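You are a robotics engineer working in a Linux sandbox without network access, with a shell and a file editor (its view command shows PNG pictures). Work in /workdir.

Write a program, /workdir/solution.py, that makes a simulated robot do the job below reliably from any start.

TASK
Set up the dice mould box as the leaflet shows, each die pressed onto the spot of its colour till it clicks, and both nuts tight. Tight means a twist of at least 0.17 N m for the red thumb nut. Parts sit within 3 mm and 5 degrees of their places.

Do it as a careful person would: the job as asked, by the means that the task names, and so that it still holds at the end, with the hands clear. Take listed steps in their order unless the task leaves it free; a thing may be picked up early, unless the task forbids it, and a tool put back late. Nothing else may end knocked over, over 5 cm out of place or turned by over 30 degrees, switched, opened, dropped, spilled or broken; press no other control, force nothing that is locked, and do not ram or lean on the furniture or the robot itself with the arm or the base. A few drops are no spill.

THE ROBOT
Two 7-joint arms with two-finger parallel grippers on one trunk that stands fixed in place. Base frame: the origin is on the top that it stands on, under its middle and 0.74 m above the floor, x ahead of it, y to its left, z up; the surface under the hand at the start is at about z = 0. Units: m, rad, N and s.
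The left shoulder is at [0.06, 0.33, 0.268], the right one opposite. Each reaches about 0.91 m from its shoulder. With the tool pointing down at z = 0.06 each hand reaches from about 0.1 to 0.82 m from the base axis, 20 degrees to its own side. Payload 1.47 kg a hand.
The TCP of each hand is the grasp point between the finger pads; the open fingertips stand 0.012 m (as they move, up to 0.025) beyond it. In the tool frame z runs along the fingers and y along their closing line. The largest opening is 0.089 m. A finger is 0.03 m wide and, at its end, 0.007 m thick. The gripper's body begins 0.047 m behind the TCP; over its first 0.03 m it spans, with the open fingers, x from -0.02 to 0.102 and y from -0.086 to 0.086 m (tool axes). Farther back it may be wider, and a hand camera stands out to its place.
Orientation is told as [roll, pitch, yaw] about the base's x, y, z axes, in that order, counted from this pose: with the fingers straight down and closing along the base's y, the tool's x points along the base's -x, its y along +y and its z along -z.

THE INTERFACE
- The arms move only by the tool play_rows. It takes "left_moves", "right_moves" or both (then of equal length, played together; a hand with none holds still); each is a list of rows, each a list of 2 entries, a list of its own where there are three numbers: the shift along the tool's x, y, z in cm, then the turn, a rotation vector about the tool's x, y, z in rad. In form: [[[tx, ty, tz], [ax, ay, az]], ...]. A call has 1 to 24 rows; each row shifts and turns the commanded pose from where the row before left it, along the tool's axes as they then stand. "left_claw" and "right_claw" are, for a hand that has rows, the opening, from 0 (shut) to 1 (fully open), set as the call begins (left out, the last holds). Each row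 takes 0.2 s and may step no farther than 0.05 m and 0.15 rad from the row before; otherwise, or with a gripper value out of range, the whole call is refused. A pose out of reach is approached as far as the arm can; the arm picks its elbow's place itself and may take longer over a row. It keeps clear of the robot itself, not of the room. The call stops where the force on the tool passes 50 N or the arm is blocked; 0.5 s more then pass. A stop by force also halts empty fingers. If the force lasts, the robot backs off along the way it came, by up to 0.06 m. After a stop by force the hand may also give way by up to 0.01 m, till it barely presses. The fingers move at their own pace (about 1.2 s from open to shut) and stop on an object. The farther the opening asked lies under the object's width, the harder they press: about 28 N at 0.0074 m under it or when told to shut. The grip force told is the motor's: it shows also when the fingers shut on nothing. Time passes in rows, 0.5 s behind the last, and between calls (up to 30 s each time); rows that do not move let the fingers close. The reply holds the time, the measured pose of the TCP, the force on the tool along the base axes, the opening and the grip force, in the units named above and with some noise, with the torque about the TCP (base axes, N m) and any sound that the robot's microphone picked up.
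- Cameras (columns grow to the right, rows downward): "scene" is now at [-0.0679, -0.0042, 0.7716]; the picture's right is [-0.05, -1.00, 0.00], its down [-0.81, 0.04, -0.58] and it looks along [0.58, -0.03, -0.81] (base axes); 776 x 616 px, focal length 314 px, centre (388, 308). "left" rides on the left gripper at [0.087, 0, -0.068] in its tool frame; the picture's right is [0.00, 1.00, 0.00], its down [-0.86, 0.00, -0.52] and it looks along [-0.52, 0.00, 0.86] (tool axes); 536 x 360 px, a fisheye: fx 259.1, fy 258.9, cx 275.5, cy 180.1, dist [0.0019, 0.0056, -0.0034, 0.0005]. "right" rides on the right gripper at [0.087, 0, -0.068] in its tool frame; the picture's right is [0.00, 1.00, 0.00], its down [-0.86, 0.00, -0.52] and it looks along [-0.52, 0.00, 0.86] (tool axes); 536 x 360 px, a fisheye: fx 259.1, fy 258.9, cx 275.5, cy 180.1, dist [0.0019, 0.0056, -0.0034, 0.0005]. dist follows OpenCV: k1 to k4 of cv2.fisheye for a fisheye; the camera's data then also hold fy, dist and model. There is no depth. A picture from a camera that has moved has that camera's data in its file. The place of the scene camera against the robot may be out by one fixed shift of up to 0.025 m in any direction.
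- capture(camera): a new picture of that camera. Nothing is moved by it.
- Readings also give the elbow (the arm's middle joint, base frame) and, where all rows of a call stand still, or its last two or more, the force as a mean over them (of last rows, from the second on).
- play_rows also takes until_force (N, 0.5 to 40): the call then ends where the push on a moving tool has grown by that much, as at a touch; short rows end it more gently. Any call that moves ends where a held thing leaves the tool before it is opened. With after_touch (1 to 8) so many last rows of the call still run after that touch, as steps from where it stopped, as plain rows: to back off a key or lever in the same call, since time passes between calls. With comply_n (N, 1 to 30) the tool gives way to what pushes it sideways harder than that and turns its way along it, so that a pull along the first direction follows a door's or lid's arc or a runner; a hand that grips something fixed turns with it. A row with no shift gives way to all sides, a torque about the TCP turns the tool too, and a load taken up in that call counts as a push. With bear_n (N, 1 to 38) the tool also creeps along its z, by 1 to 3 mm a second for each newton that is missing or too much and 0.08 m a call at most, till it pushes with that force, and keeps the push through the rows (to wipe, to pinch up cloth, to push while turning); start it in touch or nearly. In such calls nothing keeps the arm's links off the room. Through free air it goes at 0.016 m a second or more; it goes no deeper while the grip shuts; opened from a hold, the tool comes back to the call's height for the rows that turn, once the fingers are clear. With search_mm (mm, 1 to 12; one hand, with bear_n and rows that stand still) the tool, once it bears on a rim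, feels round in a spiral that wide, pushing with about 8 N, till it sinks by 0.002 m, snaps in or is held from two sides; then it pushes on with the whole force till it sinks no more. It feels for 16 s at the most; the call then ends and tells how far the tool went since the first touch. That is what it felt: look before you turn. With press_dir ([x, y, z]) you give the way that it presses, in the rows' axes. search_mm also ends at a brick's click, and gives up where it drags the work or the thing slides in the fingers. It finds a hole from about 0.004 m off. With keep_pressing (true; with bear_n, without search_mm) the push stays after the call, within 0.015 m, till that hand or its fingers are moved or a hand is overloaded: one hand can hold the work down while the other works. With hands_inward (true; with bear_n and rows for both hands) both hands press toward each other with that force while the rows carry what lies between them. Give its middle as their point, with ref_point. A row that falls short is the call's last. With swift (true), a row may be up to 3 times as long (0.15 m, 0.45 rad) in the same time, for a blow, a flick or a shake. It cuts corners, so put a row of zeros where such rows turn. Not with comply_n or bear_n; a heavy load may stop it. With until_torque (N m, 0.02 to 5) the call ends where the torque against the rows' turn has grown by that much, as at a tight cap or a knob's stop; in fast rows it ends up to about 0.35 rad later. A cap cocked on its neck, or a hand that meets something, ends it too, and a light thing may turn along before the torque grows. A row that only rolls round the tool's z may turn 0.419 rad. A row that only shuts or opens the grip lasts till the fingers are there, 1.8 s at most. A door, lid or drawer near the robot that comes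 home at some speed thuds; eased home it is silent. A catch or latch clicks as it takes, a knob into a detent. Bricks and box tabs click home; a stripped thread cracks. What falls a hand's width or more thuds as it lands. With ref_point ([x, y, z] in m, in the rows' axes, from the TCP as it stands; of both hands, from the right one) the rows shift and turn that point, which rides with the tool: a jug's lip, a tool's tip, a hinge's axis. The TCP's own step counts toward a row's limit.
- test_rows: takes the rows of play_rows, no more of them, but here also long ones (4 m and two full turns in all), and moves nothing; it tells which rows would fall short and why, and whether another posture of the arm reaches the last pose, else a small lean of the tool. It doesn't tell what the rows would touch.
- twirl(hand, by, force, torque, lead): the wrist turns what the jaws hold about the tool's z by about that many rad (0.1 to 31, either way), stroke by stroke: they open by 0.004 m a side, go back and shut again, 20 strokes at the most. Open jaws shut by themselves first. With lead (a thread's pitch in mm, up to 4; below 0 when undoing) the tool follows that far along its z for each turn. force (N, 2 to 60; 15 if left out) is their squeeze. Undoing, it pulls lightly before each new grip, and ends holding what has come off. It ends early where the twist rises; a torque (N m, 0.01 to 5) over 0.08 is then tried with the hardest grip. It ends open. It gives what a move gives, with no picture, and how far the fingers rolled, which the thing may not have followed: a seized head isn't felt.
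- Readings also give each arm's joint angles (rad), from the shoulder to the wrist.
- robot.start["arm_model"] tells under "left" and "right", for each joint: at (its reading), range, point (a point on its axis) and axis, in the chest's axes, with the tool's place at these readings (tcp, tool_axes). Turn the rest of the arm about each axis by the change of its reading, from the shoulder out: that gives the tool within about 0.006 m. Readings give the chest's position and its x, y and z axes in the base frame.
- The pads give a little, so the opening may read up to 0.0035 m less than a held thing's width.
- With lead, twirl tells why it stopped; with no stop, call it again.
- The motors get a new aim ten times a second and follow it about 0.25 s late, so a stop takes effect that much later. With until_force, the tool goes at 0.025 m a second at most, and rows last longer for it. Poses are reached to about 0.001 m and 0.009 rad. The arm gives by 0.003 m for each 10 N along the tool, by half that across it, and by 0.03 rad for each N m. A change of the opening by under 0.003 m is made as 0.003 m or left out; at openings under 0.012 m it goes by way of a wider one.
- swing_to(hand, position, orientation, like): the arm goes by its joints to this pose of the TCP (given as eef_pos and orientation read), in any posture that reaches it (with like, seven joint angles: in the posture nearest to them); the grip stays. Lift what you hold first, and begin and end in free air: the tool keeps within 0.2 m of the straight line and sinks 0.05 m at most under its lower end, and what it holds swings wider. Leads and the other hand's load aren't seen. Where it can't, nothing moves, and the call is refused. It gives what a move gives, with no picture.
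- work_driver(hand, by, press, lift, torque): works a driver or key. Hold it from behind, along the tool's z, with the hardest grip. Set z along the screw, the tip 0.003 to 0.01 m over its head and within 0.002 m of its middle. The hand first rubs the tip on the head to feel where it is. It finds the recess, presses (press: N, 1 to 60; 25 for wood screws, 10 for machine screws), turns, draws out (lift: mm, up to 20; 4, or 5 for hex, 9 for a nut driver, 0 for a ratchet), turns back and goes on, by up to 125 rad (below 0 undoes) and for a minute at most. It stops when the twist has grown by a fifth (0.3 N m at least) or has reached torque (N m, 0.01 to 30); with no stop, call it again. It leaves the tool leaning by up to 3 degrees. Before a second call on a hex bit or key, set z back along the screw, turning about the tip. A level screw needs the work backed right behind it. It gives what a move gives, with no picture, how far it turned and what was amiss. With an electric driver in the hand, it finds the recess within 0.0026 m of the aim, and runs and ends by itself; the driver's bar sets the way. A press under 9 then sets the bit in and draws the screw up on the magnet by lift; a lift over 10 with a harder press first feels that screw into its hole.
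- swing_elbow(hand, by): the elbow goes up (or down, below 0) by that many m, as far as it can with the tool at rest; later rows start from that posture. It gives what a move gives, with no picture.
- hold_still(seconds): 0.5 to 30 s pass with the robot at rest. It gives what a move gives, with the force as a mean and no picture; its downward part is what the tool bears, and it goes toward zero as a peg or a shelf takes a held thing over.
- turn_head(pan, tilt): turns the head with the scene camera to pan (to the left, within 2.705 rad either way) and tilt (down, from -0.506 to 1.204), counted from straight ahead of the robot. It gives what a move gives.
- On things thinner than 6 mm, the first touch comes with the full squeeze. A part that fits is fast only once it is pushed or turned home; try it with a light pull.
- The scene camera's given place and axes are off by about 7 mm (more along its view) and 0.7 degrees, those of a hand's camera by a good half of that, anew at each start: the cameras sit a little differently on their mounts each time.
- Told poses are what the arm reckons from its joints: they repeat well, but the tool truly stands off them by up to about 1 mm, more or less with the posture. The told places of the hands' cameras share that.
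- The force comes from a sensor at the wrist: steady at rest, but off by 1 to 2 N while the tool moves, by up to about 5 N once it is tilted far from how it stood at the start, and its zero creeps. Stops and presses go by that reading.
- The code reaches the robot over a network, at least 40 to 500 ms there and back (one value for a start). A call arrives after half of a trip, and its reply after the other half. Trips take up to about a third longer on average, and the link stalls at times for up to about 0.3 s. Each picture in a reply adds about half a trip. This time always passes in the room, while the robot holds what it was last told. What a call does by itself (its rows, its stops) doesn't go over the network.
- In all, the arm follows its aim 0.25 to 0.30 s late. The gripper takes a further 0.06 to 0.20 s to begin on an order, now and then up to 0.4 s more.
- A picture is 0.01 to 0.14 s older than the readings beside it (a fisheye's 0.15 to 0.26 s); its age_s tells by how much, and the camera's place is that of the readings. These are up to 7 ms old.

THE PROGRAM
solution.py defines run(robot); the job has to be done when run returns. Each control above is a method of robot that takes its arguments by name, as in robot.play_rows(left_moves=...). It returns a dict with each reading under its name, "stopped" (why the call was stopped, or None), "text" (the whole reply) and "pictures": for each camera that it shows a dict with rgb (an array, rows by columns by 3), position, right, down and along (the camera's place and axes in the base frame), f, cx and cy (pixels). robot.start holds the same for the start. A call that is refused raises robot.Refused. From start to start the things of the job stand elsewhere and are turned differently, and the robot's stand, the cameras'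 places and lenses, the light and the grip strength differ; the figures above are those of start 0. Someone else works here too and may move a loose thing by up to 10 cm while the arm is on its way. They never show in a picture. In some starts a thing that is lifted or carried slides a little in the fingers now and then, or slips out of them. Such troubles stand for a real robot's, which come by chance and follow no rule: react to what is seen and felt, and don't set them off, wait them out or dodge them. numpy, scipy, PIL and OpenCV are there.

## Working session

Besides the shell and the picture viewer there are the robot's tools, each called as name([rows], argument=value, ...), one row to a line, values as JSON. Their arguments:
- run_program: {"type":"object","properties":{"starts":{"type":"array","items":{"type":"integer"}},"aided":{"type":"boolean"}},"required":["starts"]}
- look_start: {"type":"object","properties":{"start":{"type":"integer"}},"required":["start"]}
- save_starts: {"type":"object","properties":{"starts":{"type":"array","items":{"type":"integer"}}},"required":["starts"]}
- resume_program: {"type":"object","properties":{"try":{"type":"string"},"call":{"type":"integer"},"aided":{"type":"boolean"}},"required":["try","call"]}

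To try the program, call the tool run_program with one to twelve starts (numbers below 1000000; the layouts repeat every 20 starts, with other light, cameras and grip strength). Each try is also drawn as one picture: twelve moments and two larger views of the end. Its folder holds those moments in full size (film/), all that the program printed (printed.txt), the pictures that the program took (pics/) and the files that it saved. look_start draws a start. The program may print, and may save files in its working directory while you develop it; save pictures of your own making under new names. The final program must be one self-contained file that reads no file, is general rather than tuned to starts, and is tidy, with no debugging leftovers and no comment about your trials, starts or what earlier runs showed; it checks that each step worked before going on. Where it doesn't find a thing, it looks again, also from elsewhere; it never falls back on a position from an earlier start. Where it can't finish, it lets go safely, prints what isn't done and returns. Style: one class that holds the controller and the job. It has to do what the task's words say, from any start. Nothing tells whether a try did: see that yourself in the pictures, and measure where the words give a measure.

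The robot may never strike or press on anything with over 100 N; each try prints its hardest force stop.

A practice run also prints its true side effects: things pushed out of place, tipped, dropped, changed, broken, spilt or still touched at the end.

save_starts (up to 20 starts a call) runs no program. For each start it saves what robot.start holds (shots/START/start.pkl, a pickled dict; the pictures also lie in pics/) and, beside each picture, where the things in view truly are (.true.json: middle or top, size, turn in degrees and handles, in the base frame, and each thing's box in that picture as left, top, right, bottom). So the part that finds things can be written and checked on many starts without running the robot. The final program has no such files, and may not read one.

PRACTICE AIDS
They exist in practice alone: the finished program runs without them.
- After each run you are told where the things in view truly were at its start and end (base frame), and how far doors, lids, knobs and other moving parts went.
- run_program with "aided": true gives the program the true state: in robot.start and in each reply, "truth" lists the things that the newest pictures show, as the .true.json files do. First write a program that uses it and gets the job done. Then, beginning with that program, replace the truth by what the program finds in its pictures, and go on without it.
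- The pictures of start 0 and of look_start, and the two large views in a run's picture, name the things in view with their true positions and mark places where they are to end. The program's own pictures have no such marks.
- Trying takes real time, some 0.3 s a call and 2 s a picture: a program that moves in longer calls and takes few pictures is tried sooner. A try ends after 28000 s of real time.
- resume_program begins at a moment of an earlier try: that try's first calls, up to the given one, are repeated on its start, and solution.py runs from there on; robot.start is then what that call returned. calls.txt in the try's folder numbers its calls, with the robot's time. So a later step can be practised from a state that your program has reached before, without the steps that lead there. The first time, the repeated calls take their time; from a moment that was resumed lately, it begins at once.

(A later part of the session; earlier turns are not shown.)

View /workdir/tmp/a.png

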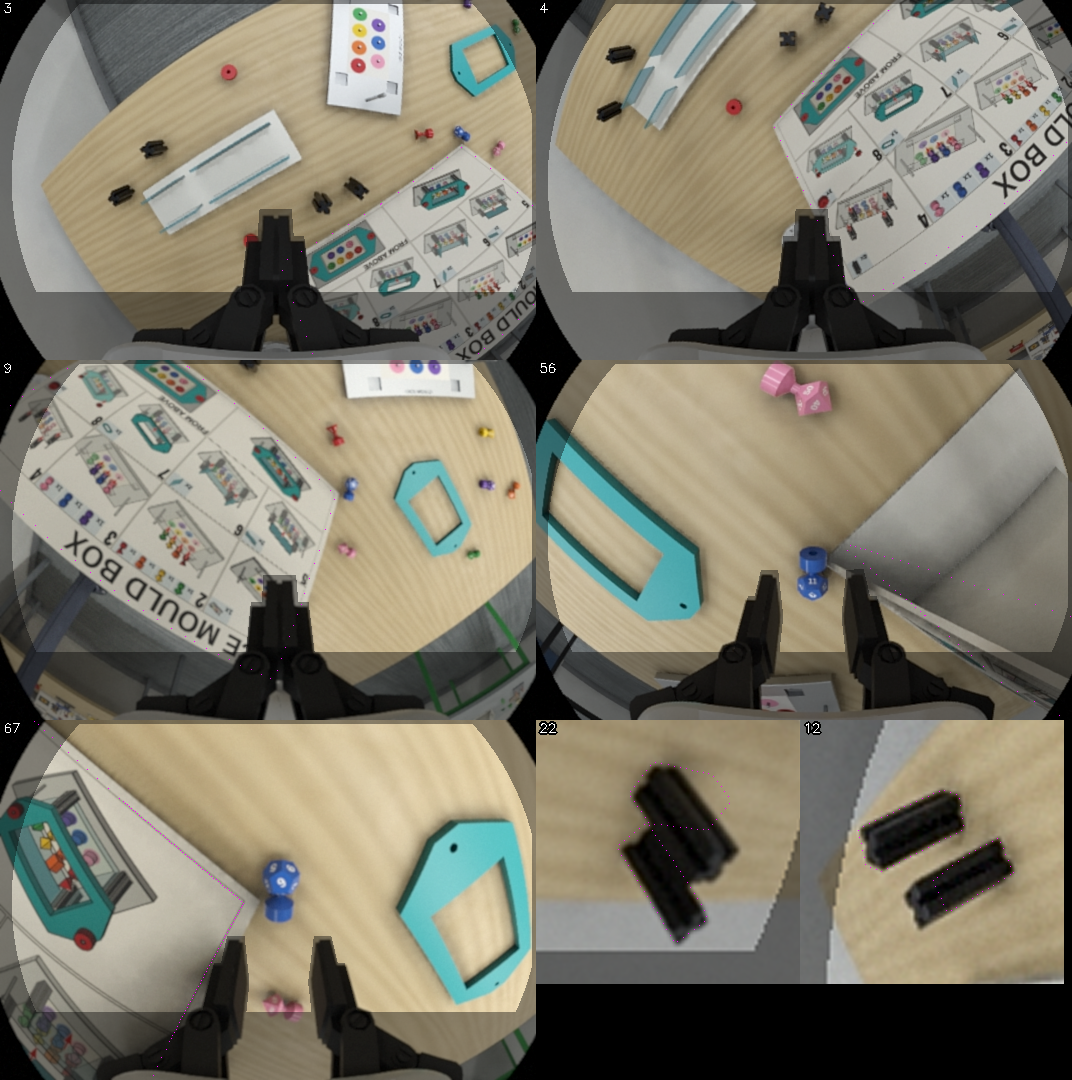

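```bash
cd /workdir; ls; wc -l dev/*.py; cat dev/mk.sh; cat dev/geo.py dev/parts.py
```

```text
__pycache__
dev
old
pics
runs
shots
solution.py
start0
tmp
   291 dev/ctl.py
    91 dev/dbg.py
   122 dev/geo.py
   493 dev/job.py
   165 dev/parts.py
    45 dev/probe.py
   369 dev/see.py
   250 dev/vis.py
  1826 total
#!/bin/sh
# usage: mk.sh [debug files...]
cd /workdir/dev; cat geo.py vis.py parts.py ctl.py see.py job.py "$@" > /workdir/solution.py; python -m py_compile /workdir/solution.py && wc -l /workdir/solution.py
"""Sets up the dice mould box: seven dice, four posts, four walls, the clamp frame and two nuts.

Everything is found with the hand cameras, which are first calibrated on the base's coloured spots.
Parts that lie on their side are stood up by passing them from one hand to the other.
"""
import itertools
from types import SimpleNamespace as Bag

import cv2
import numpy as np
from scipy.spatial import ConvexHull
from scipy.spatial.transform import Rotation

MM = 1e-3
AHEAD, LEFT, UP = np.eye(3)
DOWN = np.diag([-1.0, 1.0, -1.0])
HANDS = ("left", "right")
OTHER = {"left": "right", "right": "left"}
SIDE = {"left": 1, "right": -1}
FULL_OPEN = 0.089
WRIST = 0.247
ELBOW_ROOM = 0.62
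CAMERA = np.array([0.087, 0, -0.068])
MAST = np.array([-0.025, 0, 0])
JOINT_GIVE, TOOL_GIVE = 1.05e-3, 0.16e-3
SPARE_ROUNDS = 30


# ---------------------------------------------------------------------- geometry

def turn(vec):
    """Rotation matrix of a rotation vector."""
    return cv2.Rodrigues(np.array(vec, float))[0]


def turn_vec(rot):
    return Rotation.from_matrix(rot).as_rotvec()


def pose(pos=(0, 0, 0), rot=None):
    out = np.eye(4)
    out[:3, 3] = pos
    if rot is not None:
        out[:3, :3] = rot
    return out


def flat_pose(x, y, yaw, z=0.0):
    return pose((x, y, z), turn(UP * yaw))


def tool_down(pos, yaw):
    return pose(pos, turn(UP * yaw) @ DOWN)


def raised(at, by):
    return pose(UP * by) @ at


def backed(tool, by):
    return tool @ pose(-UP * by)


def turned_about(point, rot):
    return pose(point - rot @ point, rot)


def inv(at):
    return pose(-at[:3, :3].T @ at[:3, 3], at[:3, :3].T)


def carry(at, points):
    return np.asarray(points, float) @ at[:3, :3].T + at[:3, 3]


def apart(a, b):
    """Distance and angle between two poses."""
    return norm(a[:3, 3] - b[:3, 3]), norm(turn_vec(a[:3, :3].T @ b[:3, :3]))


def wrap(angle):
    return (angle + np.pi) % (2 * np.pi) - np.pi


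def heading(vec):
    return np.arctan2(vec[1], vec[0])


def norm(vec):
    return np.linalg.norm(vec, axis=-1)


def unit(vec):
    return vec / max(norm(vec), 1e-9)


def eased(count):
    share = np.arange(1, count + 1) / count
    return 0.5 * share + 0.5 * share ** 2 * (3 - 2 * share)


def ring(radius, z, count=24, phase=0.0):
    a = phase + 2 * np.pi * np.arange(count) / count
    return np.c_[radius * np.cos(a), radius * np.sin(a), np.full(count, z)]


def grid(xs, ys, zs):
    return np.array(list(itertools.product(xs, ys, zs)), float)


def box(x0, x1, y0, y1, z0, z1):
    return grid((x0, x1), (y0, y1), (z0, z1))


def box_gap(boxes, points):
    """Least distance from some boxes to some points, up to 0.04 m; below zero inside a box."""
    low, high = boxes[:, 0::2], boxes[:, 1::2]
    points = points[((points > low.min(0) - 0.04) & (points < high.max(0) + 0.04)).all(1)][:, None]
    out = np.maximum(low - points, points - high)
    return (norm(out.clip(0)) + out.max(-1).clip(None, 0)).min(initial=0.04)


# ---------------------------------------------------------------------- the parts (sizes in mm)

def solid(colour, *pieces, step=5, spacing=2):
    """A shape made of convex pieces given by their corners, with a cloud of points on its skin.

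    step: the cloud's mesh. spacing: how many pixels apart its outline is probed in a picture."""
    skins, hulls = [], [ConvexHull(piece, qhull_options="QJ") for piece in pieces]
    for piece, hull in zip(pieces, hulls):
        skin = []
        for a, b, c in piece[hull.simplices]:
            n = int(2 * max(norm(a - b), norm(b - c), norm(c - a)) / step) + 1
            shares = np.argwhere(np.add.outer(np.arange(n + 1), np.arange(n + 1)) <= n) / n
            skin.append(a + shares @ [b - a, c - a])
        skin = np.vstack(skin)
        skin = skin[np.argsort(-norm((skin - piece.mean(0)) / (np.ptp(piece, axis=0) + 0.1)))]
        skins.append(skin[np.unique(np.round(skin / step), axis=0, return_index=True)[1]])
    skins = [np.vstack(pair) for pair in zip(pieces, skins)]

    def ranges(groups):
        ends = np.cumsum([0] + [len(group) for group in groups])
        return [np.arange(a, b) for a, b in zip(ends[:-1], ends[1:])]

    return Bag(colour=colour, points=np.vstack(pieces) * MM, pieces=ranges(pieces), spacing=spacing,
               cloud=np.vstack(skins) * MM, patches=ranges(skins), faces=[hull.equations for hull in hulls])


def finger_tip(opening):
    """How far the fingertips stand beyond the TCP."""
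    return 25.4 * MM - 13.4 * MM * (opening / FULL_OPEN) ** 3


def gripper_boxes(opening):
    """The hand as boxes (x0, x1, y0, y1, z0, z1) in the tool's axes; the first four are the fingers."""
    half, tip = opening / 2 / MM, finger_tip(opening) / MM
    sides = [(-16, 16, half, half + 7, tip - 42, tip), (-8.5, 8.5, half, half + 12.5, tip - 42, tip - 11),
             (-17, 17, half, half + 20, tip - 54, tip - 40), (-17, 17, 0, max(half + 29, 50), -60, tip - 54)]
    sides = [b for x0, x1, y0, y1, *z in sides for b in ((x0, x1, y0, y1, *z), (x0, x1, -y1, -y0, *z))]
    body = [(-24, 24, -56, 56, -62, -44), (-39, 39, -56, 56, -150, -58), (30, 113, -17, 17, -115, -64),
            (-61, -30, -15, 15, -136, -82), (-48, 48, -48, 48, -290, -150)]
    return np.array(sides + body) * MM


def resting(shape, rot, period, spread=(5, 5, 0.3, 0, 0, 0.3), floor=0.0, look=None):
    """A way of lying on the table: its pose over the origin, how firm it is and the outline to look for."""
    points = shape.points @ rot.T
    middle = (points.min(0) + points.max(0)) / 2
    return Bag(pose=pose([-middle[0], -middle[1], floor - points[:, 2].min()], rot), look=look or shape, spread=spread,
               yaws=np.arange(0, period, min(0.26, CELL / norm(shape.points[:, :2]).max())))


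def make_part(shape, spins, ends, width, tips, turns, rests, pinches, entry, offsets=((0, 0),), leans=(0,)):
    """spins, ends: its symmetries. width, tips, turns, offsets, leans: its grips from above when upright.

    pinches: (point, closing line, width, extra cost) for other poses. entry: how deep it goes into its seat."""
    middle = (shape.points.min(0) + shape.points.max(0)) / 2 * UP
    flips = [np.eye(4), turned_about(middle, turn(AHEAD * np.pi))][:ends]
    grips = [tool_down([x * MM, y * MM, tips * MM + finger_tip(width * MM)], np.radians(yaw))
             @ turned_about(UP * 0.017, turn(LEFT * lean)) for lean in leans for x, y in offsets for yaw in turns]
    return Bag(shape=shape, middle=middle, flips=flips, spins=[flat_pose(0, 0, 2 * np.pi * k / spins) for k in range(spins)],
               width=width * MM, grips=grips, rests=rests, entry=entry * MM,
               pinches=[(np.array(p) * MM, across, w * MM, cost) for p, across, w, cost in pinches])


def make_die(colour, fold, height, rings, pinch, width):
    """A die on its foot. rings: (radius, share of the height, phase in degrees) of the head's corners."""
    head = [ring(r, 14.5 + share * height, fold, np.radians(phase)) for r, share, phase in rings]
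    head = np.vstack(head + [[[0, 0, 14.5], [0, 0, 14.5 + height]]])
    shape = solid(colour, head, np.vstack([ring(8.7, 0), ring(8.7, 9), ring(2.9, 14, 8)]),
                  np.vstack([ring(2.9, 14, 8), ring(2.9, 17.5, 8)]))
    rests = []
    for roll in np.arange(6) * np.pi / 3 / fold:
        corners = head[head[:, 2] > 15] @ turn(UP * roll).T
        rim = 9 if (corners[:, 0] < 8.7).all() else 0
        pitch = np.pi / 2 - np.arctan2(corners[:, 0] - 8.7, corners[:, 2] - rim).max()
        rests.append(resting(shape, turn(LEFT * pitch) @ turn(UP * roll), 2 * np.pi, (5, 5, 0.4, 0.15, 0.03, 0.3)))
    rests = [rests, [resting(shape, np.eye(3), 2 * np.pi / fold)]]
    flat_top = rings[-1][1] == 1
    if flat_top:
        rests.append([resting(shape, turn(AHEAD * np.pi), 2 * np.pi / fold)])
    waist = 14.5 + (height if flat_top else height / 2)
    turns = pinch + 90 + np.arange(0, 360, 180 / fold if fold % 2 else 360 / fold)
    pinches = [((0, 0, -1), None, 17.6, 0), ((0, 0, 9), None, 19, 7), ((0, 0, waist + 4), None, 21, 7)]
    return make_part(shape, 24, 1, width, waist - 7.5, turns, rests, pinches, 5)


def make_wall(length):
    shape, over_rack = (solid("glass", box(-length / 2, length / 2, -2, 2, low, 50)) for low in (0, 9))
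    rests = [[resting(shape, np.eye(3), np.pi, (5, 5, 0.5, 0, 0, 0.1), 5 * MM, over_rack)],
             [resting(shape, turn(AHEAD * np.pi / 2), np.pi)]]
    pinches = [((x, 0, 25), UP, 50, 0) for x in (-39, 39)] + [((0, 0, 25), UP, 50, 7), ((0, 0, 25), LEFT, 4, 7)]
    return make_part(shape, 2, 2, 4, 35, (0, 180), rests, pinches, 50, leans=(0, 0.35, -0.35))


def make_post():
    shape = solid("black", box(-9.9, 9.9, -9.9, 9.9, 0, 56.6))
    rests = [[resting(shape, np.eye(3), np.pi / 2)], [resting(shape, turn(LEFT * np.pi / 2), np.pi)]]
    pinches = [((0, 0, z), across, 20.2, cost) for across in (AHEAD, LEFT)
               for z, cost in ((2, 0.3), (14, 0), (42.6, 0), (54.6, 0.3), (28.3, 7))]
    return make_part(shape, 4, 2, 20.2, 38, (0, 90, 180, 270), rests, pinches, 7)


def make_frame():
    ends = [np.vstack([box(s * 67, s * 86, -56, 56, 0, 10), box(s * 86, s * 116, -11, 11, 0, 10)]) for s in (1, -1)]
    shape = solid("teal", box(-86, 86, 37.5, 56, 0, 10), box(-86, 86, -56, -37.5, 0, 10), *ends, step=8)
    bars = [(0, 46.75), (0, -46.75)]
    return make_part(shape, 2, 2, 18.2, 1.5, (0, 180), [[resting(shape, np.eye(3), np.pi)]],
                     [((x, y, 5), across, w, 3) for x, y in bars for across, w in ((LEFT, 18.2), (UP, 10))], 24, bars)


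def make_nut():
    shape = solid("red", np.vstack([ring(12.6, 0), ring(12.6, 12.5)]))
    rests = [[resting(shape, np.eye(3), 0.1)], [resting(shape, turn(LEFT * np.pi / 2), np.pi)]]
    return make_part(shape, 12, 2, 25.2, 2.5, range(0, 360, 30), rests, [((0, 0, 6.25), None, 25.2, 0)], 8)


TEN_SIDED = (5, 23.0, [(11.4, 0.447, 0), (11.4, 0.553, 36)], 18, 21.7)
PARTS = {
    "frame": make_frame(), "long wall": make_wall(138), "short wall": make_wall(78),
    "post": make_post(), "nut": make_nut(),
    "red": make_die("red", 3, 16.7, [(11.6, 1, 0)], 0, 17.3),
    "orange": make_die("orange", 3, 27.4, [(12.85, 1 / 3, 0), (12.85, 2 / 3, 60)], 30, 22.6),
    "yellow": make_die("yellow", 4, 24.0, [(11.9, 0.5, 0)], 45, 17.0),
    "green": make_die("green", *TEN_SIDED),
    "pink": make_die("pink", *TEN_SIDED),
    "blue": make_die("blue", 3, 23.0, [(7.66, 0.127, 0), (10.83, 1 / 3, 37.8), (10.83, 1 / 3, -37.8),
                                       (10.83, 2 / 3, 22.2), (10.83, 2 / 3, 97.8), (7.66, 0.873, 60)], 30, 21.5),
    "purple": make_die("purple", 5, 25.0, [(11.0, 0.276, 0), (11.0, 0.724, 36)], 18, 21.3),
}

# The mould base, in its own axes from the middle of its underside.
BASE_TOP = 14.1
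SPOTS = {"green": (48, 18), "yellow": (16, 18), "orange": (-16, 18), "red": (-48, 18),
         "purple": (34, -16), "blue": (0, -16), "pink": (-34, -16)}
SPOT_SHAPES = {colour: solid(colour, ring(13, BASE_TOP, 32) + [x, y, 0]) for colour, (x, y) in SPOTS.items()}
PLATE = solid("white", box(-119.4, 119.4, -64.4, 64.4, 0.6, BASE_TOP - 0.2), step=8, spacing=10)
RODS = solid("white", *[box(x - 3, x + 3, -3, 3, BASE_TOP, 88) for x in (-104, 104)])
RACK = solid("white", box(-135, 135, -45, 45, 0, 14), step=8, spacing=6)
SLOTS = {kind: [pose([x * MM, y * MM, 0]) for y in (28, -28)] for kind, x in (("long wall", -50), ("short wall", 85))}
THREAD_PITCH = 1.0
THREAD_LENGTH = 6.0
NUT_TORQUE = 0.23

# The leaflet on its stand, from the middle of its lower edge, facing along x.
SHEET = np.array([[-0.5, 0, 0.866], [0, 1, 0]])
LEAFLET = solid("white", *[np.vstack([box(a, a + 99, b, b + 105, 0, 0)[::2, :2] @ SHEET + [d, 0, 0] for d in (0, -4)])
                           for a in (0, 99, 198) for b in (-210, -105, 0, 105)], step=12, spacing=10)
STAND = solid("white", np.vstack([box(-200, 0, -210, 210, 0, 1), box(-150, -148, -210, 210, 256, 257)]), step=20)

# The leaflet's steps; each seat is (part, x, y, z, yaw in degrees) on the base.
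STEPS = [
    [(colour, *SPOTS[colour], BASE_TOP, 0) for colour in ("green", "yellow", "orange", "red")],
    [(colour, *SPOTS[colour], BASE_TOP, 0) for colour in ("purple", "blue", "pink")],
    [("post", x, y, 7.3, 0) for x in (75, -75) for y in (45, -45)],
    [("long wall", 0, y, 14, 0) for y in (45, -45)],
    [("short wall", x, 0, 14, 90) for x in (75, -75)],
    [("frame", 0, 0, 64, 0)],
    [("nut", x, 0, 80, 0) for x in (104, -104)],
]

# Where each hand waits and looks at the table from: distance and bearing from its shoulder, height and tilt.
PARK = (0.32, 40, 0.34)
STATIONS = [(0.42, 18, 0.32, 20), (0.5, -15, 0.32, 0), (0.44, -30, 0.32, 20), (0.3, -45, 0.33, 0), (0.32, 40, 0.33, 0)]
MORE_STATIONS = [(0.55, 12, 0.32, -10), (0.6, -20, 0.32, -15), (0.5, -42, 0.32, -10), (0.3, -10, 0.34, -15), (0.25, 35, 0.34, -15)]
```

```bash
cd /workdir; cat dev/vis.py
```

```text
# ---------------------------------------------------------------------- pictures

# Hue range in degrees of each colour, and the saturation or else the chroma that it has at least.
COLOURS = {
    "red": (-12, 10, 0.52, 0.3), "orange": (11, 30, 0.6, 0.36), "yellow": (36, 62, 0.6, 0.38),
    "green": (85, 158, 0.33, 0.2), "teal": (163, 205, 0.26, 0.16), "blue": (207, 243, 0.33, 0.2),
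    "purple": (247, 295, 0.22, 0.2), "pink": (-50, -5, 0.2, 0.2), "table": (28, 56, 0.21, 1.0),
}
WOOD = np.array([1.12, 1.0, 0.75])
CELL = 5 * MM
MAP_X, MAP_Y = np.arange(-0.15, 0.95, CELL), np.arange(-0.8, 0.85, CELL)


def project(cam, points):
    q = (np.asarray(points, float) - cam.pose[:3, 3]) @ cam.pose[:3, :3]
    r = np.maximum(np.hypot(q[..., 0], q[..., 1]), 1e-9)
    angle = np.arctan2(r, q[..., 2])
    scale = angle * np.polyval(np.r_[cam.dist[::-1], 1], np.minimum(angle * angle, 2)) / r
    return q[..., :2] * scale[..., None] * cam.focal + cam.centre


def sample(image, pixels):
    pixels = np.atleast_2d(pixels).astype(np.float32)
    if pixels.ndim == 2:
        return sample(image, pixels[None])[0]
    return cv2.remap(image, pixels[..., 0], pixels[..., 1], cv2.INTER_LINEAR)


def colour_mask(cam, colour):
    """Pixels of a colour (1.0 or 0.0), worked out once a picture."""
    if colour not in cam.masks:
        hue, sat, val = np.moveaxis(cam.hsv, -1, 0)
        if colour == "black":
            mask = val < 0.21
        elif colour == "dark":
            mask = (val < 0.4) & (sat * val < 0.15)
        elif colour == "white":
            mask = (sat < 0.17) & (val > 0.3)
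        elif colour == "glass":
            red, green, blue = np.moveaxis(cv2.blur(cam.rgb, (3, 3)), -1, 0)
            mask = (green > 1.05 * red) & (blue > 0.95 * red) & (blue < 1.35 * green) & (val > 0.17)
        else:
            low, high, least, chroma = COLOURS[colour]
            mask = ((hue - low) % 360 <= high - low) & ((sat > least) | (sat * val > chroma)) & (val > 0.1)
            if colour == "pink":
                mask &= (sat < 0.62) | (hue < 345)
            elif colour == "table":
                mask &= sat < 0.52
        cam.masks[colour] = mask
    return cam.masks[colour].astype(np.float32)


def paint(image, pixels, patches):
    for patch in patches:
        cv2.fillConvexPoly(image, cv2.convexHull(np.round(pixels[patch] * 8).astype(np.int32)), 1.0, shift=3)
    return image


def hiding(cam, things, margin=2):
    """The picture with some (shape, pose) pairs blanked out."""
    hidden = np.zeros_like(cam.clear)
    for shape, at in things:
        paint(hidden, project(cam, carry(at, shape.cloud)), shape.patches)
    hidden = cv2.dilate(hidden, np.ones((2 * margin + 1,) * 2, np.uint8))
    return Bag(**{**vars(cam), "clear": cam.clear * (1 - hidden)})


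def slide(cam, shape, at, reach):
    """Slides a silhouette to where it covers its colour best; gives the score and the shift in space."""
    points = carry(at, shape.cloud)
    pixels = project(cam, points)
    corner = np.floor(pixels.min(0)) - 5
    size = (np.ceil(pixels.max(0)) + 6 - corner).astype(int)
    inside = paint(np.zeros(size[::-1], np.float32), pixels - corner, shape.patches)
    band = cv2.dilate(inside, np.ones((7, 7), np.uint8)) - inside
    template = inside / max(inside.sum(), 1) - band / max(band.sum(), 1)
    move = np.float32([[1, 0, reach - corner[0]], [0, 1, reach - corner[1]]])
    window = cv2.warpAffine((colour_mask(cam, shape.colour) - 0.5) * cam.clear, move, size + 2 * reach)
    _, score, _, best = cv2.minMaxLoc(cv2.matchTemplate(window, template, cv2.TM_CCORR))
    probe = project(cam, points.mean(0) + [[0, 0, 0], [MM, 0, 0], [0, MM, 0]])
    return score, np.r_[np.linalg.lstsq((probe[1:] - probe[0]).T, np.array(best) - reach)[0] * MM, 0]


def outline(cam, points, shape):
    """Samples on the silhouette of a union of convex pieces, as (from, to, share) on its edges."""
    view = points - cam.pose[:3, 3]
    axis = unit(view.mean(0))
    side = unit(np.cross(cam.pose[:3, 1], axis))
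    flat = view @ np.c_[side, np.cross(axis, side)] / np.maximum(view @ axis, 0.01)[:, None] * cam.focal[0]
    hulls = [p[cv2.convexHull(flat[p].astype(np.float32), returnPoints=False)[:, 0]] for p in shape.pieces]
    found = []
    for k, hull in enumerate(hulls):
        after = np.roll(hull, -1)
        ends = np.r_[0, np.cumsum(norm(flat[after] - flat[hull]))]
        spacing = max(shape.spacing, ends[-1] / 600)
        along = np.arange(spacing / 2, ends[-1], spacing)
        edge = np.searchsorted(ends, along, side="right") - 1
        share = (along - ends[edge]) / np.diff(ends)[edge]
        a, b = hull[edge], after[edge]
        step = flat[b] - flat[a]
        at = flat[a] + share[:, None] * step + 1.5 * np.c_[step[:, 1], -step[:, 0]] / norm(step)[:, None]
        free = np.ones(len(at), bool)
        for other in hulls[:k] + hulls[k + 1:]:
            e = flat[np.roll(other, -1)] - flat[other]
            d = at[:, None] - flat[other]
            free &= ~(e[:, 0] * d[..., 1] - e[:, 1] * d[..., 0] > 0).all(1)
        found.append(np.c_[a, b, share][free])
    found = np.vstack(found)
    return found[:, 0].astype(int), found[:, 1].astype(int), found[:, 2:]


def find_edges(cam, mask, at, normal, reach):
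    """How far along each normal the picture steps from the part to its background."""
    t = np.arange(-reach - 3, reach + 3.01, 0.5)
    line = at[:, None] + t[:, None] * normal[:, None]
    total = np.cumsum(sample(mask, line), 1)
    drop = (2 * total[:, 6:-6] - total[:, 1:-11] - total[:, 11:-1]) / 5
    best = np.argmax(drop - 0.25 * abs(t[6:-6]) / reach, 1)
    rows = np.arange(len(at))
    rgb = sample(cam.rgb, line)[rows[:, None], best[:, None] + np.arange(2, 12)]
    inner, outer = rgb[:, :2].mean(1), rgb[:, -2:].mean(1)
    gap = inner - outer
    blend = np.einsum("ijk,ik->ij", rgb[:, 2:-2] - outer[:, None], gap) / (norm(gap)[:, None] ** 2 + 1e-6)
    return t[best + 4] - 0.25 + 0.5 * blend.clip(0, 1).sum(1), (drop[rows, best] > 0.55) & (norm(gap) > 0.06)


def match(cam, shape, at, reach):
    """Pairs a shape's silhouette with edges of the picture."""
    a, b, share = outline(cam, carry(at, shape.points), shape)
    along = shape.points[b] - shape.points[a]
    place = shape.points[a] + share * along
    pixels = project(cam, carry(at, place))
    step = project(cam, carry(at, place + 1e-3 * along)) - pixels
    normal = np.c_[step[:, 1], -step[:, 0]] / np.maximum(norm(step), 1e-12)[:, None]
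    offset, good = find_edges(cam, colour_mask(cam, shape.colour), pixels, normal, reach)
    visible = sample(cam.clear, pixels) > 0.99
    good &= visible
    return Bag(place=place[good], normal=normal[good], edge=(pixels + offset[:, None] * normal)[good],
               visible=int(visible.sum()), count=len(place))


def misfit(cam, at, pairs):
    return np.sum((project(cam, carry(at, pairs.place)) - pairs.edge) * pairs.normal, 1)


def settle(residual, x, spread, scale, rounds=2):
    """Robust least squares with a Gaussian prior about zero."""
    for _ in range(rounds):
        r = residual(x)
        jac = np.array([(residual(x + 1e-6 * e) - r) / 1e-6 for e in np.eye(len(x))]).T
        weight = 1 / (1 + (r / scale) ** 2) ** 2 / scale ** 2
        normal = jac.T @ (jac * weight[:, None]) + np.diag(spread ** -2.0)
        x = x - np.linalg.solve(normal, jac.T @ (weight * r) + x / spread ** 2)
    return x


def fit(cams, shapes, guess, spread, axes=None, reaches=(6, 3, 2)):
    """Fits a pose to silhouettes. spread: how far it may shift along (mm) and turn about (rad) the axes.

    The score is the share of the visible outline that agrees with the pictures."""
    axes = guess if axes is None else axes
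    spread = np.maximum(np.array(spread, float) * [MM, MM, MM, 1, 1, 1], 1e-6)
    views = list(itertools.product(cams, shapes))

    def place(x):
        return axes @ pose(x[:3], turn(x[3:])) @ inv(axes) @ guess

    def residual(x):
        at = place(x)
        return np.concatenate([misfit(cam, at, p) for (cam, _), p in zip(views, pairs)])

    x = np.zeros(6)
    for reach in reaches:
        pairs = [match(cam, shape, place(x), reach) for cam, shape in views]
        x = settle(residual, x, spread, reach / 3)
    visible, count = sum(p.visible for p in pairs), sum(p.count for p in pairs)
    agree = np.exp(-(residual(x) / 0.9) ** 2).sum()
    return Bag(x=x, pose=place(x), pairs=pairs, agree=agree, seen=visible / max(count, 1),
               score=agree / max(visible, 0.35 * count, 1))


def guess_anyhow(cams, shape, place):
    """Guesses at a shape that lies in any way near a place: many random poses climb into its colour."""
    rng, count = np.random.default_rng(0), 240
    middle, size = shape.points.mean(0), norm(shape.points - shape.points.mean(0)).max()
    points = np.vstack([rng.permutation(shape.points)[:50], rng.permutation(shape.cloud)[:50]]) - middle
    maps = []
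    for cam in cams:
        mask = colour_mask(cam, shape.colour) * cam.clear
        other = cv2.erode((cam.clear > mask).astype(np.uint8), np.ones((2, 2), np.uint8))
        outside, unsure = (cv2.distanceTransform(m, cv2.DIST_L2, 3).clip(0, 300) for m in (other, (1 - mask).astype(np.uint8)))
        maps.append(outside + 0.05 * unsure + 1.5 * (1 - mask))

    def cost(places, rots):
        at = places[:, None] + points @ rots.transpose(0, 2, 1)
        pixels = [project(cam, at).clip(0, np.array(cam.clear.shape[::-1]) - 1) for cam in cams]
        return sum(sample(m, p).mean(1) for m, p in zip(maps, pixels)) + (-at[..., 2].min(1)).clip(0) / MM

    places = place + rng.normal(0, 0.3 * size, (count, 3))
    rots = Rotation.from_quat(rng.normal(size=(count, 4))).as_matrix()
    costs = cost(places, rots)
    for step in np.geomspace(0.6, 0.03, 160):
        steps = step * rng.normal(size=(count, 6)) * rng.random((count, 1))
        moved, turned = places + 0.6 * size * steps[:, :3], Rotation.from_rotvec(steps[:, 3:]).as_matrix() @ rots
        new = cost(moved, turned)
        better = new < costs
        places[better], rots[better], costs[better] = moved[better], turned[better], new[better]
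    return [pose(places[k] - rots[k] @ middle, rots[k]) for k in np.argsort(costs)[:60:2]]


def evidence(cams, colour, z):
    """Map of how surely the level z is filled by a colour, by the vote of all pictures that show it."""
    yes, against, votes = 0, 0, 0
    for cam in cams:
        if z not in cam.levels:
            points = np.stack(np.broadcast_arrays(MAP_X[:, None], MAP_Y, z), -1)
            cam.levels[z] = np.round(project(cam, points)).astype(np.int16), norm(points - cam.pose[:3, 3]).astype(np.float16)
        pixels, distance = cam.levels[z][0], cam.levels[z][1].astype(np.float32)
        mask = colour_mask(cam, colour)
        layers = np.dstack([mask, (1 - mask) * (0.4 + 0.6 * colour_mask(cam, "table"))]) * cam.clear[..., None]
        hit, miss = np.moveaxis(cv2.remap(layers, pixels, None, cv2.INTER_NEAREST), -1, 0)
        yes, against, votes = yes + hit / distance ** 3, against + miss / distance ** 3, votes + hit
    return yes / (yes + against + 1e-3) * np.minimum(votes / 1.6, 1) ** 2


def find_pattern(level, probes, yaws, count=1):
    """Best places on the table for probes (colour, weight, points); level(colour, z) gives the maps."""
    pad = 70
    best, best_yaw = np.full((len(MAP_X), len(MAP_Y)), -9.0), np.zeros((len(MAP_X), len(MAP_Y)))
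    layers = [(colour, round(z / 0.006) * 0.006) for colour, _, points in probes for z in points[:, 2]]
    maps = {layer: np.pad(level(*layer), pad) for layer in set(layers)}
    weights = [weight / len(points) for _, weight, points in probes for _ in points]
    points = np.vstack([points for _, _, points in probes])
    for yaw in yaws:
        cells = np.round(points @ turn(UP * yaw).T / CELL).astype(int)[:, :2] + pad
        total = np.zeros(best.shape, np.float32)
        for layer, weight, (i, j) in zip(layers, weights, cells):
            total += weight * maps[layer][i:i + len(MAP_X), j:j + len(MAP_Y)]
        best_yaw[total > best] = yaw
        best = np.maximum(best, total)
    found = []
    for _ in range(count):
        i, j = np.unravel_index(best.argmax(), best.shape)
        found.append(Bag(score=best[i, j], pose=flat_pose(MAP_X[i], MAP_Y[j], best_yaw[i, j])))
        ends = carry(found[-1].pose, np.outer((-0.7, 0.7), AHEAD) * points[:, 0].max())
        ends = np.round((ends[:, :2] - [MAP_X[0], MAP_Y[0]]) / CELL).astype(int)[:, ::-1].tolist()
        cv2.line(best, *ends, -9, 7)
    return found
```

```bash
cd /workdir; cat dev/ctl.py
```

```text
class MouldBoxJob:
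    """The controller and the job. A step that goes wrong raises RuntimeError and is tried again."""

    def __init__(self, robot):
        self.robot, self.now = robot, robot.start
        self.arms = {hand: self.describe_arm(hand) for hand in HANDS}
        self.steps = [[Bag(kind=kind, pose=flat_pose(x * MM, y * MM, np.radians(yaw), z * MM), filled=None, doubtful=False, misses=0)
                       for kind, x, y, z, yaw in step] for step in STEPS]
        self.seats = [seat for step in self.steps for seat in step]
        self.base = self.leaflet = self.rack = self.table = self.free_table = None
        self.loose, self.misses, self.postures, self.clicks, self.tight = [], [], {}, 0, False

    def describe_arm(self, hand):
        model = {k: np.array(v, float) for k, v in self.now["arm_model"][hand].items()}
        chest = pose(self.now["chest position"], np.array(self.now["chest axes"]).T)
        return Bag(zero=model["at"], limits=model["range"], points=carry(chest, model["point"]),
                   axes=model["axis"] @ chest[:3, :3].T, tool=chest @ pose(model["tcp"], model["tool_axes"].T),
                   aim=self.tool(hand), opening=FULL_OPEN, load=None, retreat=None, eye=np.zeros(7), gain=None)

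    # ------------------------------------------------------------------ readings

    def tool(self, hand):
        rot = Rotation.from_euler("xyz", self.now[hand + "_orientation"]).as_matrix() @ DOWN
        return pose(self.now[hand + "_eef_pos"], rot)

    def joints(self, hand):
        return np.array(self.now[hand + "_joint angles"])

    def width(self, hand):
        return self.now[hand + "_grip_width"]

    def force(self, hand):
        return np.array(self.now.get(hand + "_mean force", self.now[hand + "_wrist_force"]))

    # ------------------------------------------------------------------ kinematics

    def forward(self, hand, q):
        """Tool pose at these joint angles, with each joint's point and axis."""
        arm = self.arms[hand]
        rot, shift, points, axes = np.eye(3), np.zeros(3), [], []
        for point, axis, angle in zip(arm.points, arm.axes, q - arm.zero):
            points.append(rot @ point + shift)
            axes.append(rot @ axis)
            rot = rot @ turn(axis * angle)
            shift = points[-1] - rot @ point
        return pose(shift, rot) @ arm.tool, np.array(points), np.array(axes)

    def posture(self, hand, target):
        """Joint angles, elbow up, that reach a tool pose with the forearm clear of the leaflet; else None."""
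        key = hand, (np.round(target, 4) + 0.0).tobytes()
        if key not in self.postures:
            self.postures[key] = self.solve(hand, target)
        q, forearm = self.postures[key]
        if q is not None and self.leaflet is not None:
            local = np.c_[carry(inv(self.leaflet), forearm) / MM, np.ones(len(forearm))]
            if (local @ STAND.faces[0].T).max(1).min() < 60:
                return None
        return q

    def solve(self, hand, target):
        """Joint angles for a tool pose, with room to spare at each joint, and points along the forearm."""
        arm = self.arms[hand]
        wrist = target[:3, 3] - WRIST * target[:3, 2] - arm.points[0]
        if not 0.1 < norm(wrist) < 0.73 or abs(wrist[1] + arm.points[0, 1]) > max(ELBOW_ROOM, abs(target[1, 3]) + 0.02):
            return None, None
        q = np.array([heading(wrist) * np.sign(arm.axes[0, 2]), 0.2, 0, 1.7, 0, 1.3, 0])
        tool, _, axes = self.forward(hand, q)
        twist = tool[:3, :3].T @ target[:3, :3]
        q[6] = np.arctan2(twist[1, 0] - twist[0, 1], twist[0, 0] + twist[1, 1]) * np.sign(axes[6] @ tool[:3, 2])
        free = [0, 1, 3, 4, 5, 6]
        for _ in range(25):
            tool, points, axes = self.forward(hand, q)
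            error = np.r_[target[:3, 3] - tool[:3, 3], 0.3 * cv2.Rodrigues(target[:3, :3] @ tool[:3, :3].T)[0][:, 0]]
            if norm(error) < 3e-4:
                q[6] = wrap(q[6])
                inside = (q > arm.limits[:, 0] + 0.12).all() and (q < arm.limits[:, 1] - 0.12).all()
                forearm = np.linspace(points[3], points[5], 8)
                clear = all(norm(forearm[:, :2] - foot[:2]).min() > room
                            for foot, room in ((self.arms[OTHER[hand]].points[0], 0.2), (MAST, 0.11)))
                return q if inside and clear and q[3] > 0.5 and q[5] > 0.15 else None, forearm
            jac = np.c_[np.cross(axes, tool[:3, 3] - points), 0.3 * axes][free].T
            step = jac.T @ np.linalg.solve(jac @ jac.T + 1e-4 * np.eye(6), error)
            q[free] += step / max(1, abs(step).max() / 0.5)
        return None, None

    # ------------------------------------------------------------------ clearance

    def seated(self, but=None):
        """The parts on the base, as (shape, pose) pairs."""
        return [(PARTS[seat.kind].shape, self.base @ seat.filled) for seat in self.seats
                if seat.filled is not None and seat is not but]

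    def obstacles(self, but=None):
        """Points on all that a hand must not touch, but for one loose part or seat."""
        things = [(PARTS[thing.kind].shape, thing.pose) for thing in self.loose if thing is not but]
        if self.base is not None:
            things += [(PLATE, self.base), (RODS, self.base)] + self.seated(but)
        if self.leaflet is not None:
            things += [(LEAFLET, self.leaflet @ pose([8 * MM, 0, 5 * MM])), (STAND, self.leaflet)]
        if self.rack is not None:
            things.append((RACK, self.rack))
        columns = [(arm.points[0] * [1, 1, 0], 0.07, 0.34) for arm in self.arms.values()] + [(MAST, 0.06, 0.7)]
        return np.vstack([carry(at, shape.cloud) for shape, at in things]
                         + [foot + ring(radius, z) for foot, radius, top in columns for z in np.arange(0, top, 0.02)])

    @staticmethod
    def hand_cloud(opening):
        return np.vstack([grid(*[np.linspace(a, b, int((b - a) / (0.005 if k < 6 else 0.016)) + 2) for a, b in limits.reshape(3, 2)])
                          for k, limits in enumerate(gripper_boxes(opening))])

    @staticmethod
    def clearance(tool, opening, points, load=None):
        """Room between a hand, with what it carries, and some points or the table."""
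        boxes = gripper_boxes(opening)
        if load is not None:
            held = carry(load.hold, PARTS[load.kind].shape.points)
            boxes = np.vstack([boxes, np.c_[held.min(0), held.max(0)].ravel()])
        lowest = tool[2, 3] + np.minimum(boxes[4:, 0::2] * tool[2, :3], boxes[4:, 1::2] * tool[2, :3]).sum(1).min()
        return min(box_gap(boxes, carry(inv(tool), points)), lowest)

    def strain(self, hand, tool, opening, points, room=5 * MM, load=None):
        """How awkward it is for a hand to come to a pose along its fingers; infinite if it cannot."""
        q = self.posture(hand, tool)
        if q is None or self.posture(hand, backed(tool, 0.06)) is None:
            return np.inf
        gap = self.clearance(tool, opening, points, load)
        return (0.2 * abs(q[6]) + 3 * max(abs(q[6]) - 2.4, 0) + 4 * max(0.8 - q[3], 0) + 3 * max(0.55 - q[5], 0)
                + 30 * max(0.18 - backed(tool, WRIST)[2, 3], 0) + 1.5 * max(1 - gap / room, 0) + 2 * max(-gap / MM, 0))

    # ------------------------------------------------------------------ motion

    def call(self, control, **arguments):
        """Works one of the robot's controls and takes its readings; gives the reason if it stopped early."""
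        try:
            self.now = getattr(self.robot, control)(**arguments)
        except self.robot.Refused as refusal:
            raise RuntimeError(f"{control} was refused: {refusal}") from None
        self.clicks += any(sound in str(self.now.get("heard")) for sound in ("snap", "click"))
        stop = self.now["stopped"] or ""
        for hand, arm in self.arms.items():
            if "left the tool" in stop and hand + " hand" in stop:
                arm.load = None
        return stop

    def rows(self, hand, poses):
        """The rows that lead a hand through some poses, as an argument for the robot."""
        steps = [inv(a) @ b for a, b in zip([self.arms[hand].aim] + poses, poses)]
        return {hand + "_moves": [[(step[:3, 3] * 100).tolist(), turn_vec(step[:3, :3]).tolist()] for step in steps]}

    def in_reach(self, hand, poses):
        """Asks the robot whether the arm, as it stands now, can follow some poses."""
        try:
            return "fall short" not in self.robot.test_rows(**self.rows(hand, poses[::-(len(poses) // 24 + 1)][::-1]))["text"]
        except self.robot.Refused:
            return False

    def play(self, hand, poses, opening=None, expect="as was asked", **options):
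        """Plays one row for each pose; tells whether they ended early, for a reason with the words expected."""
        arm = self.arms[hand]
        if opening is not None:
            arm.opening = opening
            options[hand + "_claw"] = float(np.clip(opening / FULL_OPEN, 0, 1))
        while poses:
            trail = [arm.aim] + poses[:24]
            stop = self.call("play_rows", **self.rows(hand, poses[:24]), **options)
            shift, angle = apart(self.tool(hand), trail[-1])
            astray = (shift > 2.5 * MM or angle > 0.03) and norm(self.force(hand)) < 3
            arm.aim = self.tool(hand) if stop or astray else trail[-1]
            if not stop and astray and shift > 0.02:
                stop = "the arm was blocked short of its way"
            if stop and ("left the tool" in stop or expect not in stop):
                if "blocked" in stop:
                    arm.retreat = trail[max(np.argmin([sum(apart(at, arm.aim)) for at in trail]) - 3, 0)]
                raise RuntimeError(stop)
            if stop:
                return True
            poses = (self.line(arm.aim, poses[24]) if astray and poses[24:] else poses[24:25]) + poses[25:]
        return False

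    @staticmethod
    def line(start, end, step=0.035):
        """Poses along the straight way, eased at both ends."""
        rot, shift = turn_vec(start[:3, :3].T @ end[:3, :3]), end[:3, 3] - start[:3, 3]
        count = int(np.ceil(1.25 * max(norm(shift) / step, norm(rot) / 0.13, 1e-3)))
        return [pose(start[:3, 3] + s * shift, start[:3, :3] @ turn(s * rot)) for s in eased(count)]

    def move(self, hand, target, step=0.035, **options):
        return self.play(hand, self.line(self.arms[hand].aim, target, step), **options)

    def lift(self, hand, by, step=0.035, **options):
        return self.move(hand, raised(self.arms[hand].aim, by), step, **options)

    def grip(self, hand, opening):
        self.play(hand, [self.arms[hand].aim], opening)

    def trim(self, hand, target):
        """Nudges the aim till the measured pose is at the target."""
        for within in (0.4 * MM, 0.6 * MM, 0.9 * MM):
            tool, aim = self.tool(hand), self.arms[hand].aim
            off, rot = target[:3, 3] - tool[:3, 3], turn_vec(target[:3, :3] @ tool[:3, :3].T)
            if norm(off * [1, 1, 0.4]) < within and norm(rot) < 0.01:
                break
            self.move(hand, pose(aim[:3, 3] + 0.6 * off, turn(0.6 * rot) @ aim[:3, :3]))

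    def swing(self, hand, target):
        """Goes by the joints to a pose in free air, into the usual posture."""
        orientation = Rotation.from_matrix(target[:3, :3] @ DOWN).as_euler("xyz")
        stop = self.call("swing_to", hand=hand, position=target[:3, 3].tolist(),
                         orientation=orientation.tolist(), like=self.posture(hand, target).tolist())
        self.arms[hand].aim = self.tool(hand) if stop else target
        if stop:
            raise RuntimeError(stop)

    def sweep(self, hand, start, end, q0, q1, bulge, step):
        """Poses along a bowed line, turned the way that the joints go from q0 to q1."""
        ends = [turn_vec(self.forward(hand, q)[0][:3, :3].T @ at[:3, :3]) for q, at in ((q0, start), (q1, end))]

        def at(s):
            rot = self.forward(hand, q0 + s * (q1 - q0))[0][:3, :3] @ turn((1 - s) * ends[0] + s * ends[1])
            return pose(start[:3, 3] + s * (end[:3, 3] - start[:3, 3]) + 4 * s * (1 - s) * bulge, rot)

        probe = [at(s) for s in np.linspace(0, 1, 9)]
        rate = 8 * np.max([apart(a, b) for a, b in zip(probe, probe[1:])], 0)
        return [at(s) for s in eased(int(np.ceil(1.25 * max(rate[0] / step, rate[1] / 0.14, 1e-3))))]

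    def limb(self, hand, q):
        """Points along an arm, from the elbow to the TCP."""
        tool, points, _ = self.forward(hand, q)
        return np.vstack([np.linspace(points[3], points[5], 9), np.linspace(points[5], tool[:3, 3], 6)])

    def arm_gap(self, hand, q):
        """How far an arm at these joint angles is from the other one."""
        return norm(self.limb(hand, q)[:, None] - self.limb(OTHER[hand], self.joints(OTHER[hand]))).min()

    def face(self, hand, target):
        """Swings a parked arm round towards a low pose, since rows alone would let its elbow sag aside."""
        arm = self.arms[hand]
        outward = SIDE[hand] * np.degrees(heading(backed(target, WRIST)[:3, 3] - arm.points[0]))
        if apart(arm.aim, self.station(hand, *PARK))[0] < 0.01 and target[2, 3] < 0.22 and outward < 15:
            arc = [self.station(hand, PARK[0], bearing, 0.36) for bearing in np.linspace(PARK[1], max(outward, -60), 5)]
            if all(q is not None and self.arm_gap(hand, q) > 0.22 for q in (self.posture(hand, at) for at in arc)):
                self.swing(hand, arc[-1])

    def routes(self, hand, target, opening):
        """Ways to a pose, the lowest and straightest first, each with the room that it leaves."""
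        arm, other = self.arms[hand], OTHER[hand]
        start, q0, q1 = arm.aim, self.posture(hand, arm.aim), self.posture(hand, target)
        if q0 is None or abs(q0[6] - self.joints(hand)[6]) > 2.5:
            q0 = self.joints(hand)
        points = np.vstack([self.obstacles(), carry(self.tool(other), self.hand_cloud(self.width(other)))])
        across = unit(np.cross(UP, target[:3, 3] - start[:3, 3]))
        heights, bulges = (0.07, 0.1, 0.12, 0.14, 0.17, 0.2, 0.25, 0.33, 0.38), (0, 0.06, -0.06, 0.13, -0.13, 0.22, -0.22)
        slants = (0, 1)[:1 + (max(start[2, 2], target[2, 2]) > -0.98)]
        for height, bulge, slant in sorted(itertools.product(heights, bulges, slants), key=lambda w: w[0] + 0.6 * abs(w[1]) + 0.12 * w[2]):
            a, b = ((backed if slant else raised)(at, max(height - at[2, 3], 0)) for at in (start, target))
            path = self.sweep(hand, a, b, q0, q1, bulge * across, 0.04 if arm.load else 0.047)
            gap = min(self.clearance(at, opening, points, arm.load) for at in [a] + path)
            if gap > 2 * MM and all(self.posture(hand, at) is not None for at in path[1:-1:2]):
                yield Bag(gap=gap, poses=self.line(start, a) * int(start[2, 3] < height) + path + self.line(b, target) * int(target[2, 3] < height))

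    def travel(self, hand, target, opening=None):
        """Goes to a pose by the lowest way that clears everything and that the arm can follow."""
        if self.posture(hand, target) is None:
            raise RuntimeError("a pose is out of reach")
        self.face(hand, target)
        tight, doubtful = [], []
        for route in self.routes(hand, target, max(self.width(hand), opening or 0)):
            if route.gap < (18 if self.arms[hand].load else 14) * MM:
                tight.append(route)
            elif len(doubtful) < 20 and self.in_reach(hand, route.poses):
                return self.play(hand, route.poses, opening)
            else:
                doubtful.append(route)
        tight.sort(key=lambda route: -route.gap)
        if not tight + doubtful:
            raise RuntimeError("no clear way to go")
        self.play(hand, next((route for route in tight[:20] if self.in_reach(hand, route.poses)), (doubtful + tight)[0]).poses, opening)

    def station(self, hand, radius, outward, z, tilt=0.0):
        """A tool pose by its distance and bearing from the shoulder; tilt leans the camera's view outward."""
        shoulder = flat_pose(*self.arms[hand].points[0, :2], SIDE[hand] * np.radians(outward))
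        return shoulder @ pose([radius, 0, z], turn(-LEFT * np.radians(tilt))) @ tool_down([0, 0, 0], np.pi)

    def park(self, hand):
        """Takes a hand out of the other's way and sets its elbow right."""
        target = self.station(hand, *PARK)
        if apart(self.arms[hand].aim, target)[0] > 0.01:
            self.travel(hand, target)
        if abs(self.joints(hand) - self.posture(hand, target)).max() > 0.45:
            self.swing(hand, target)
```

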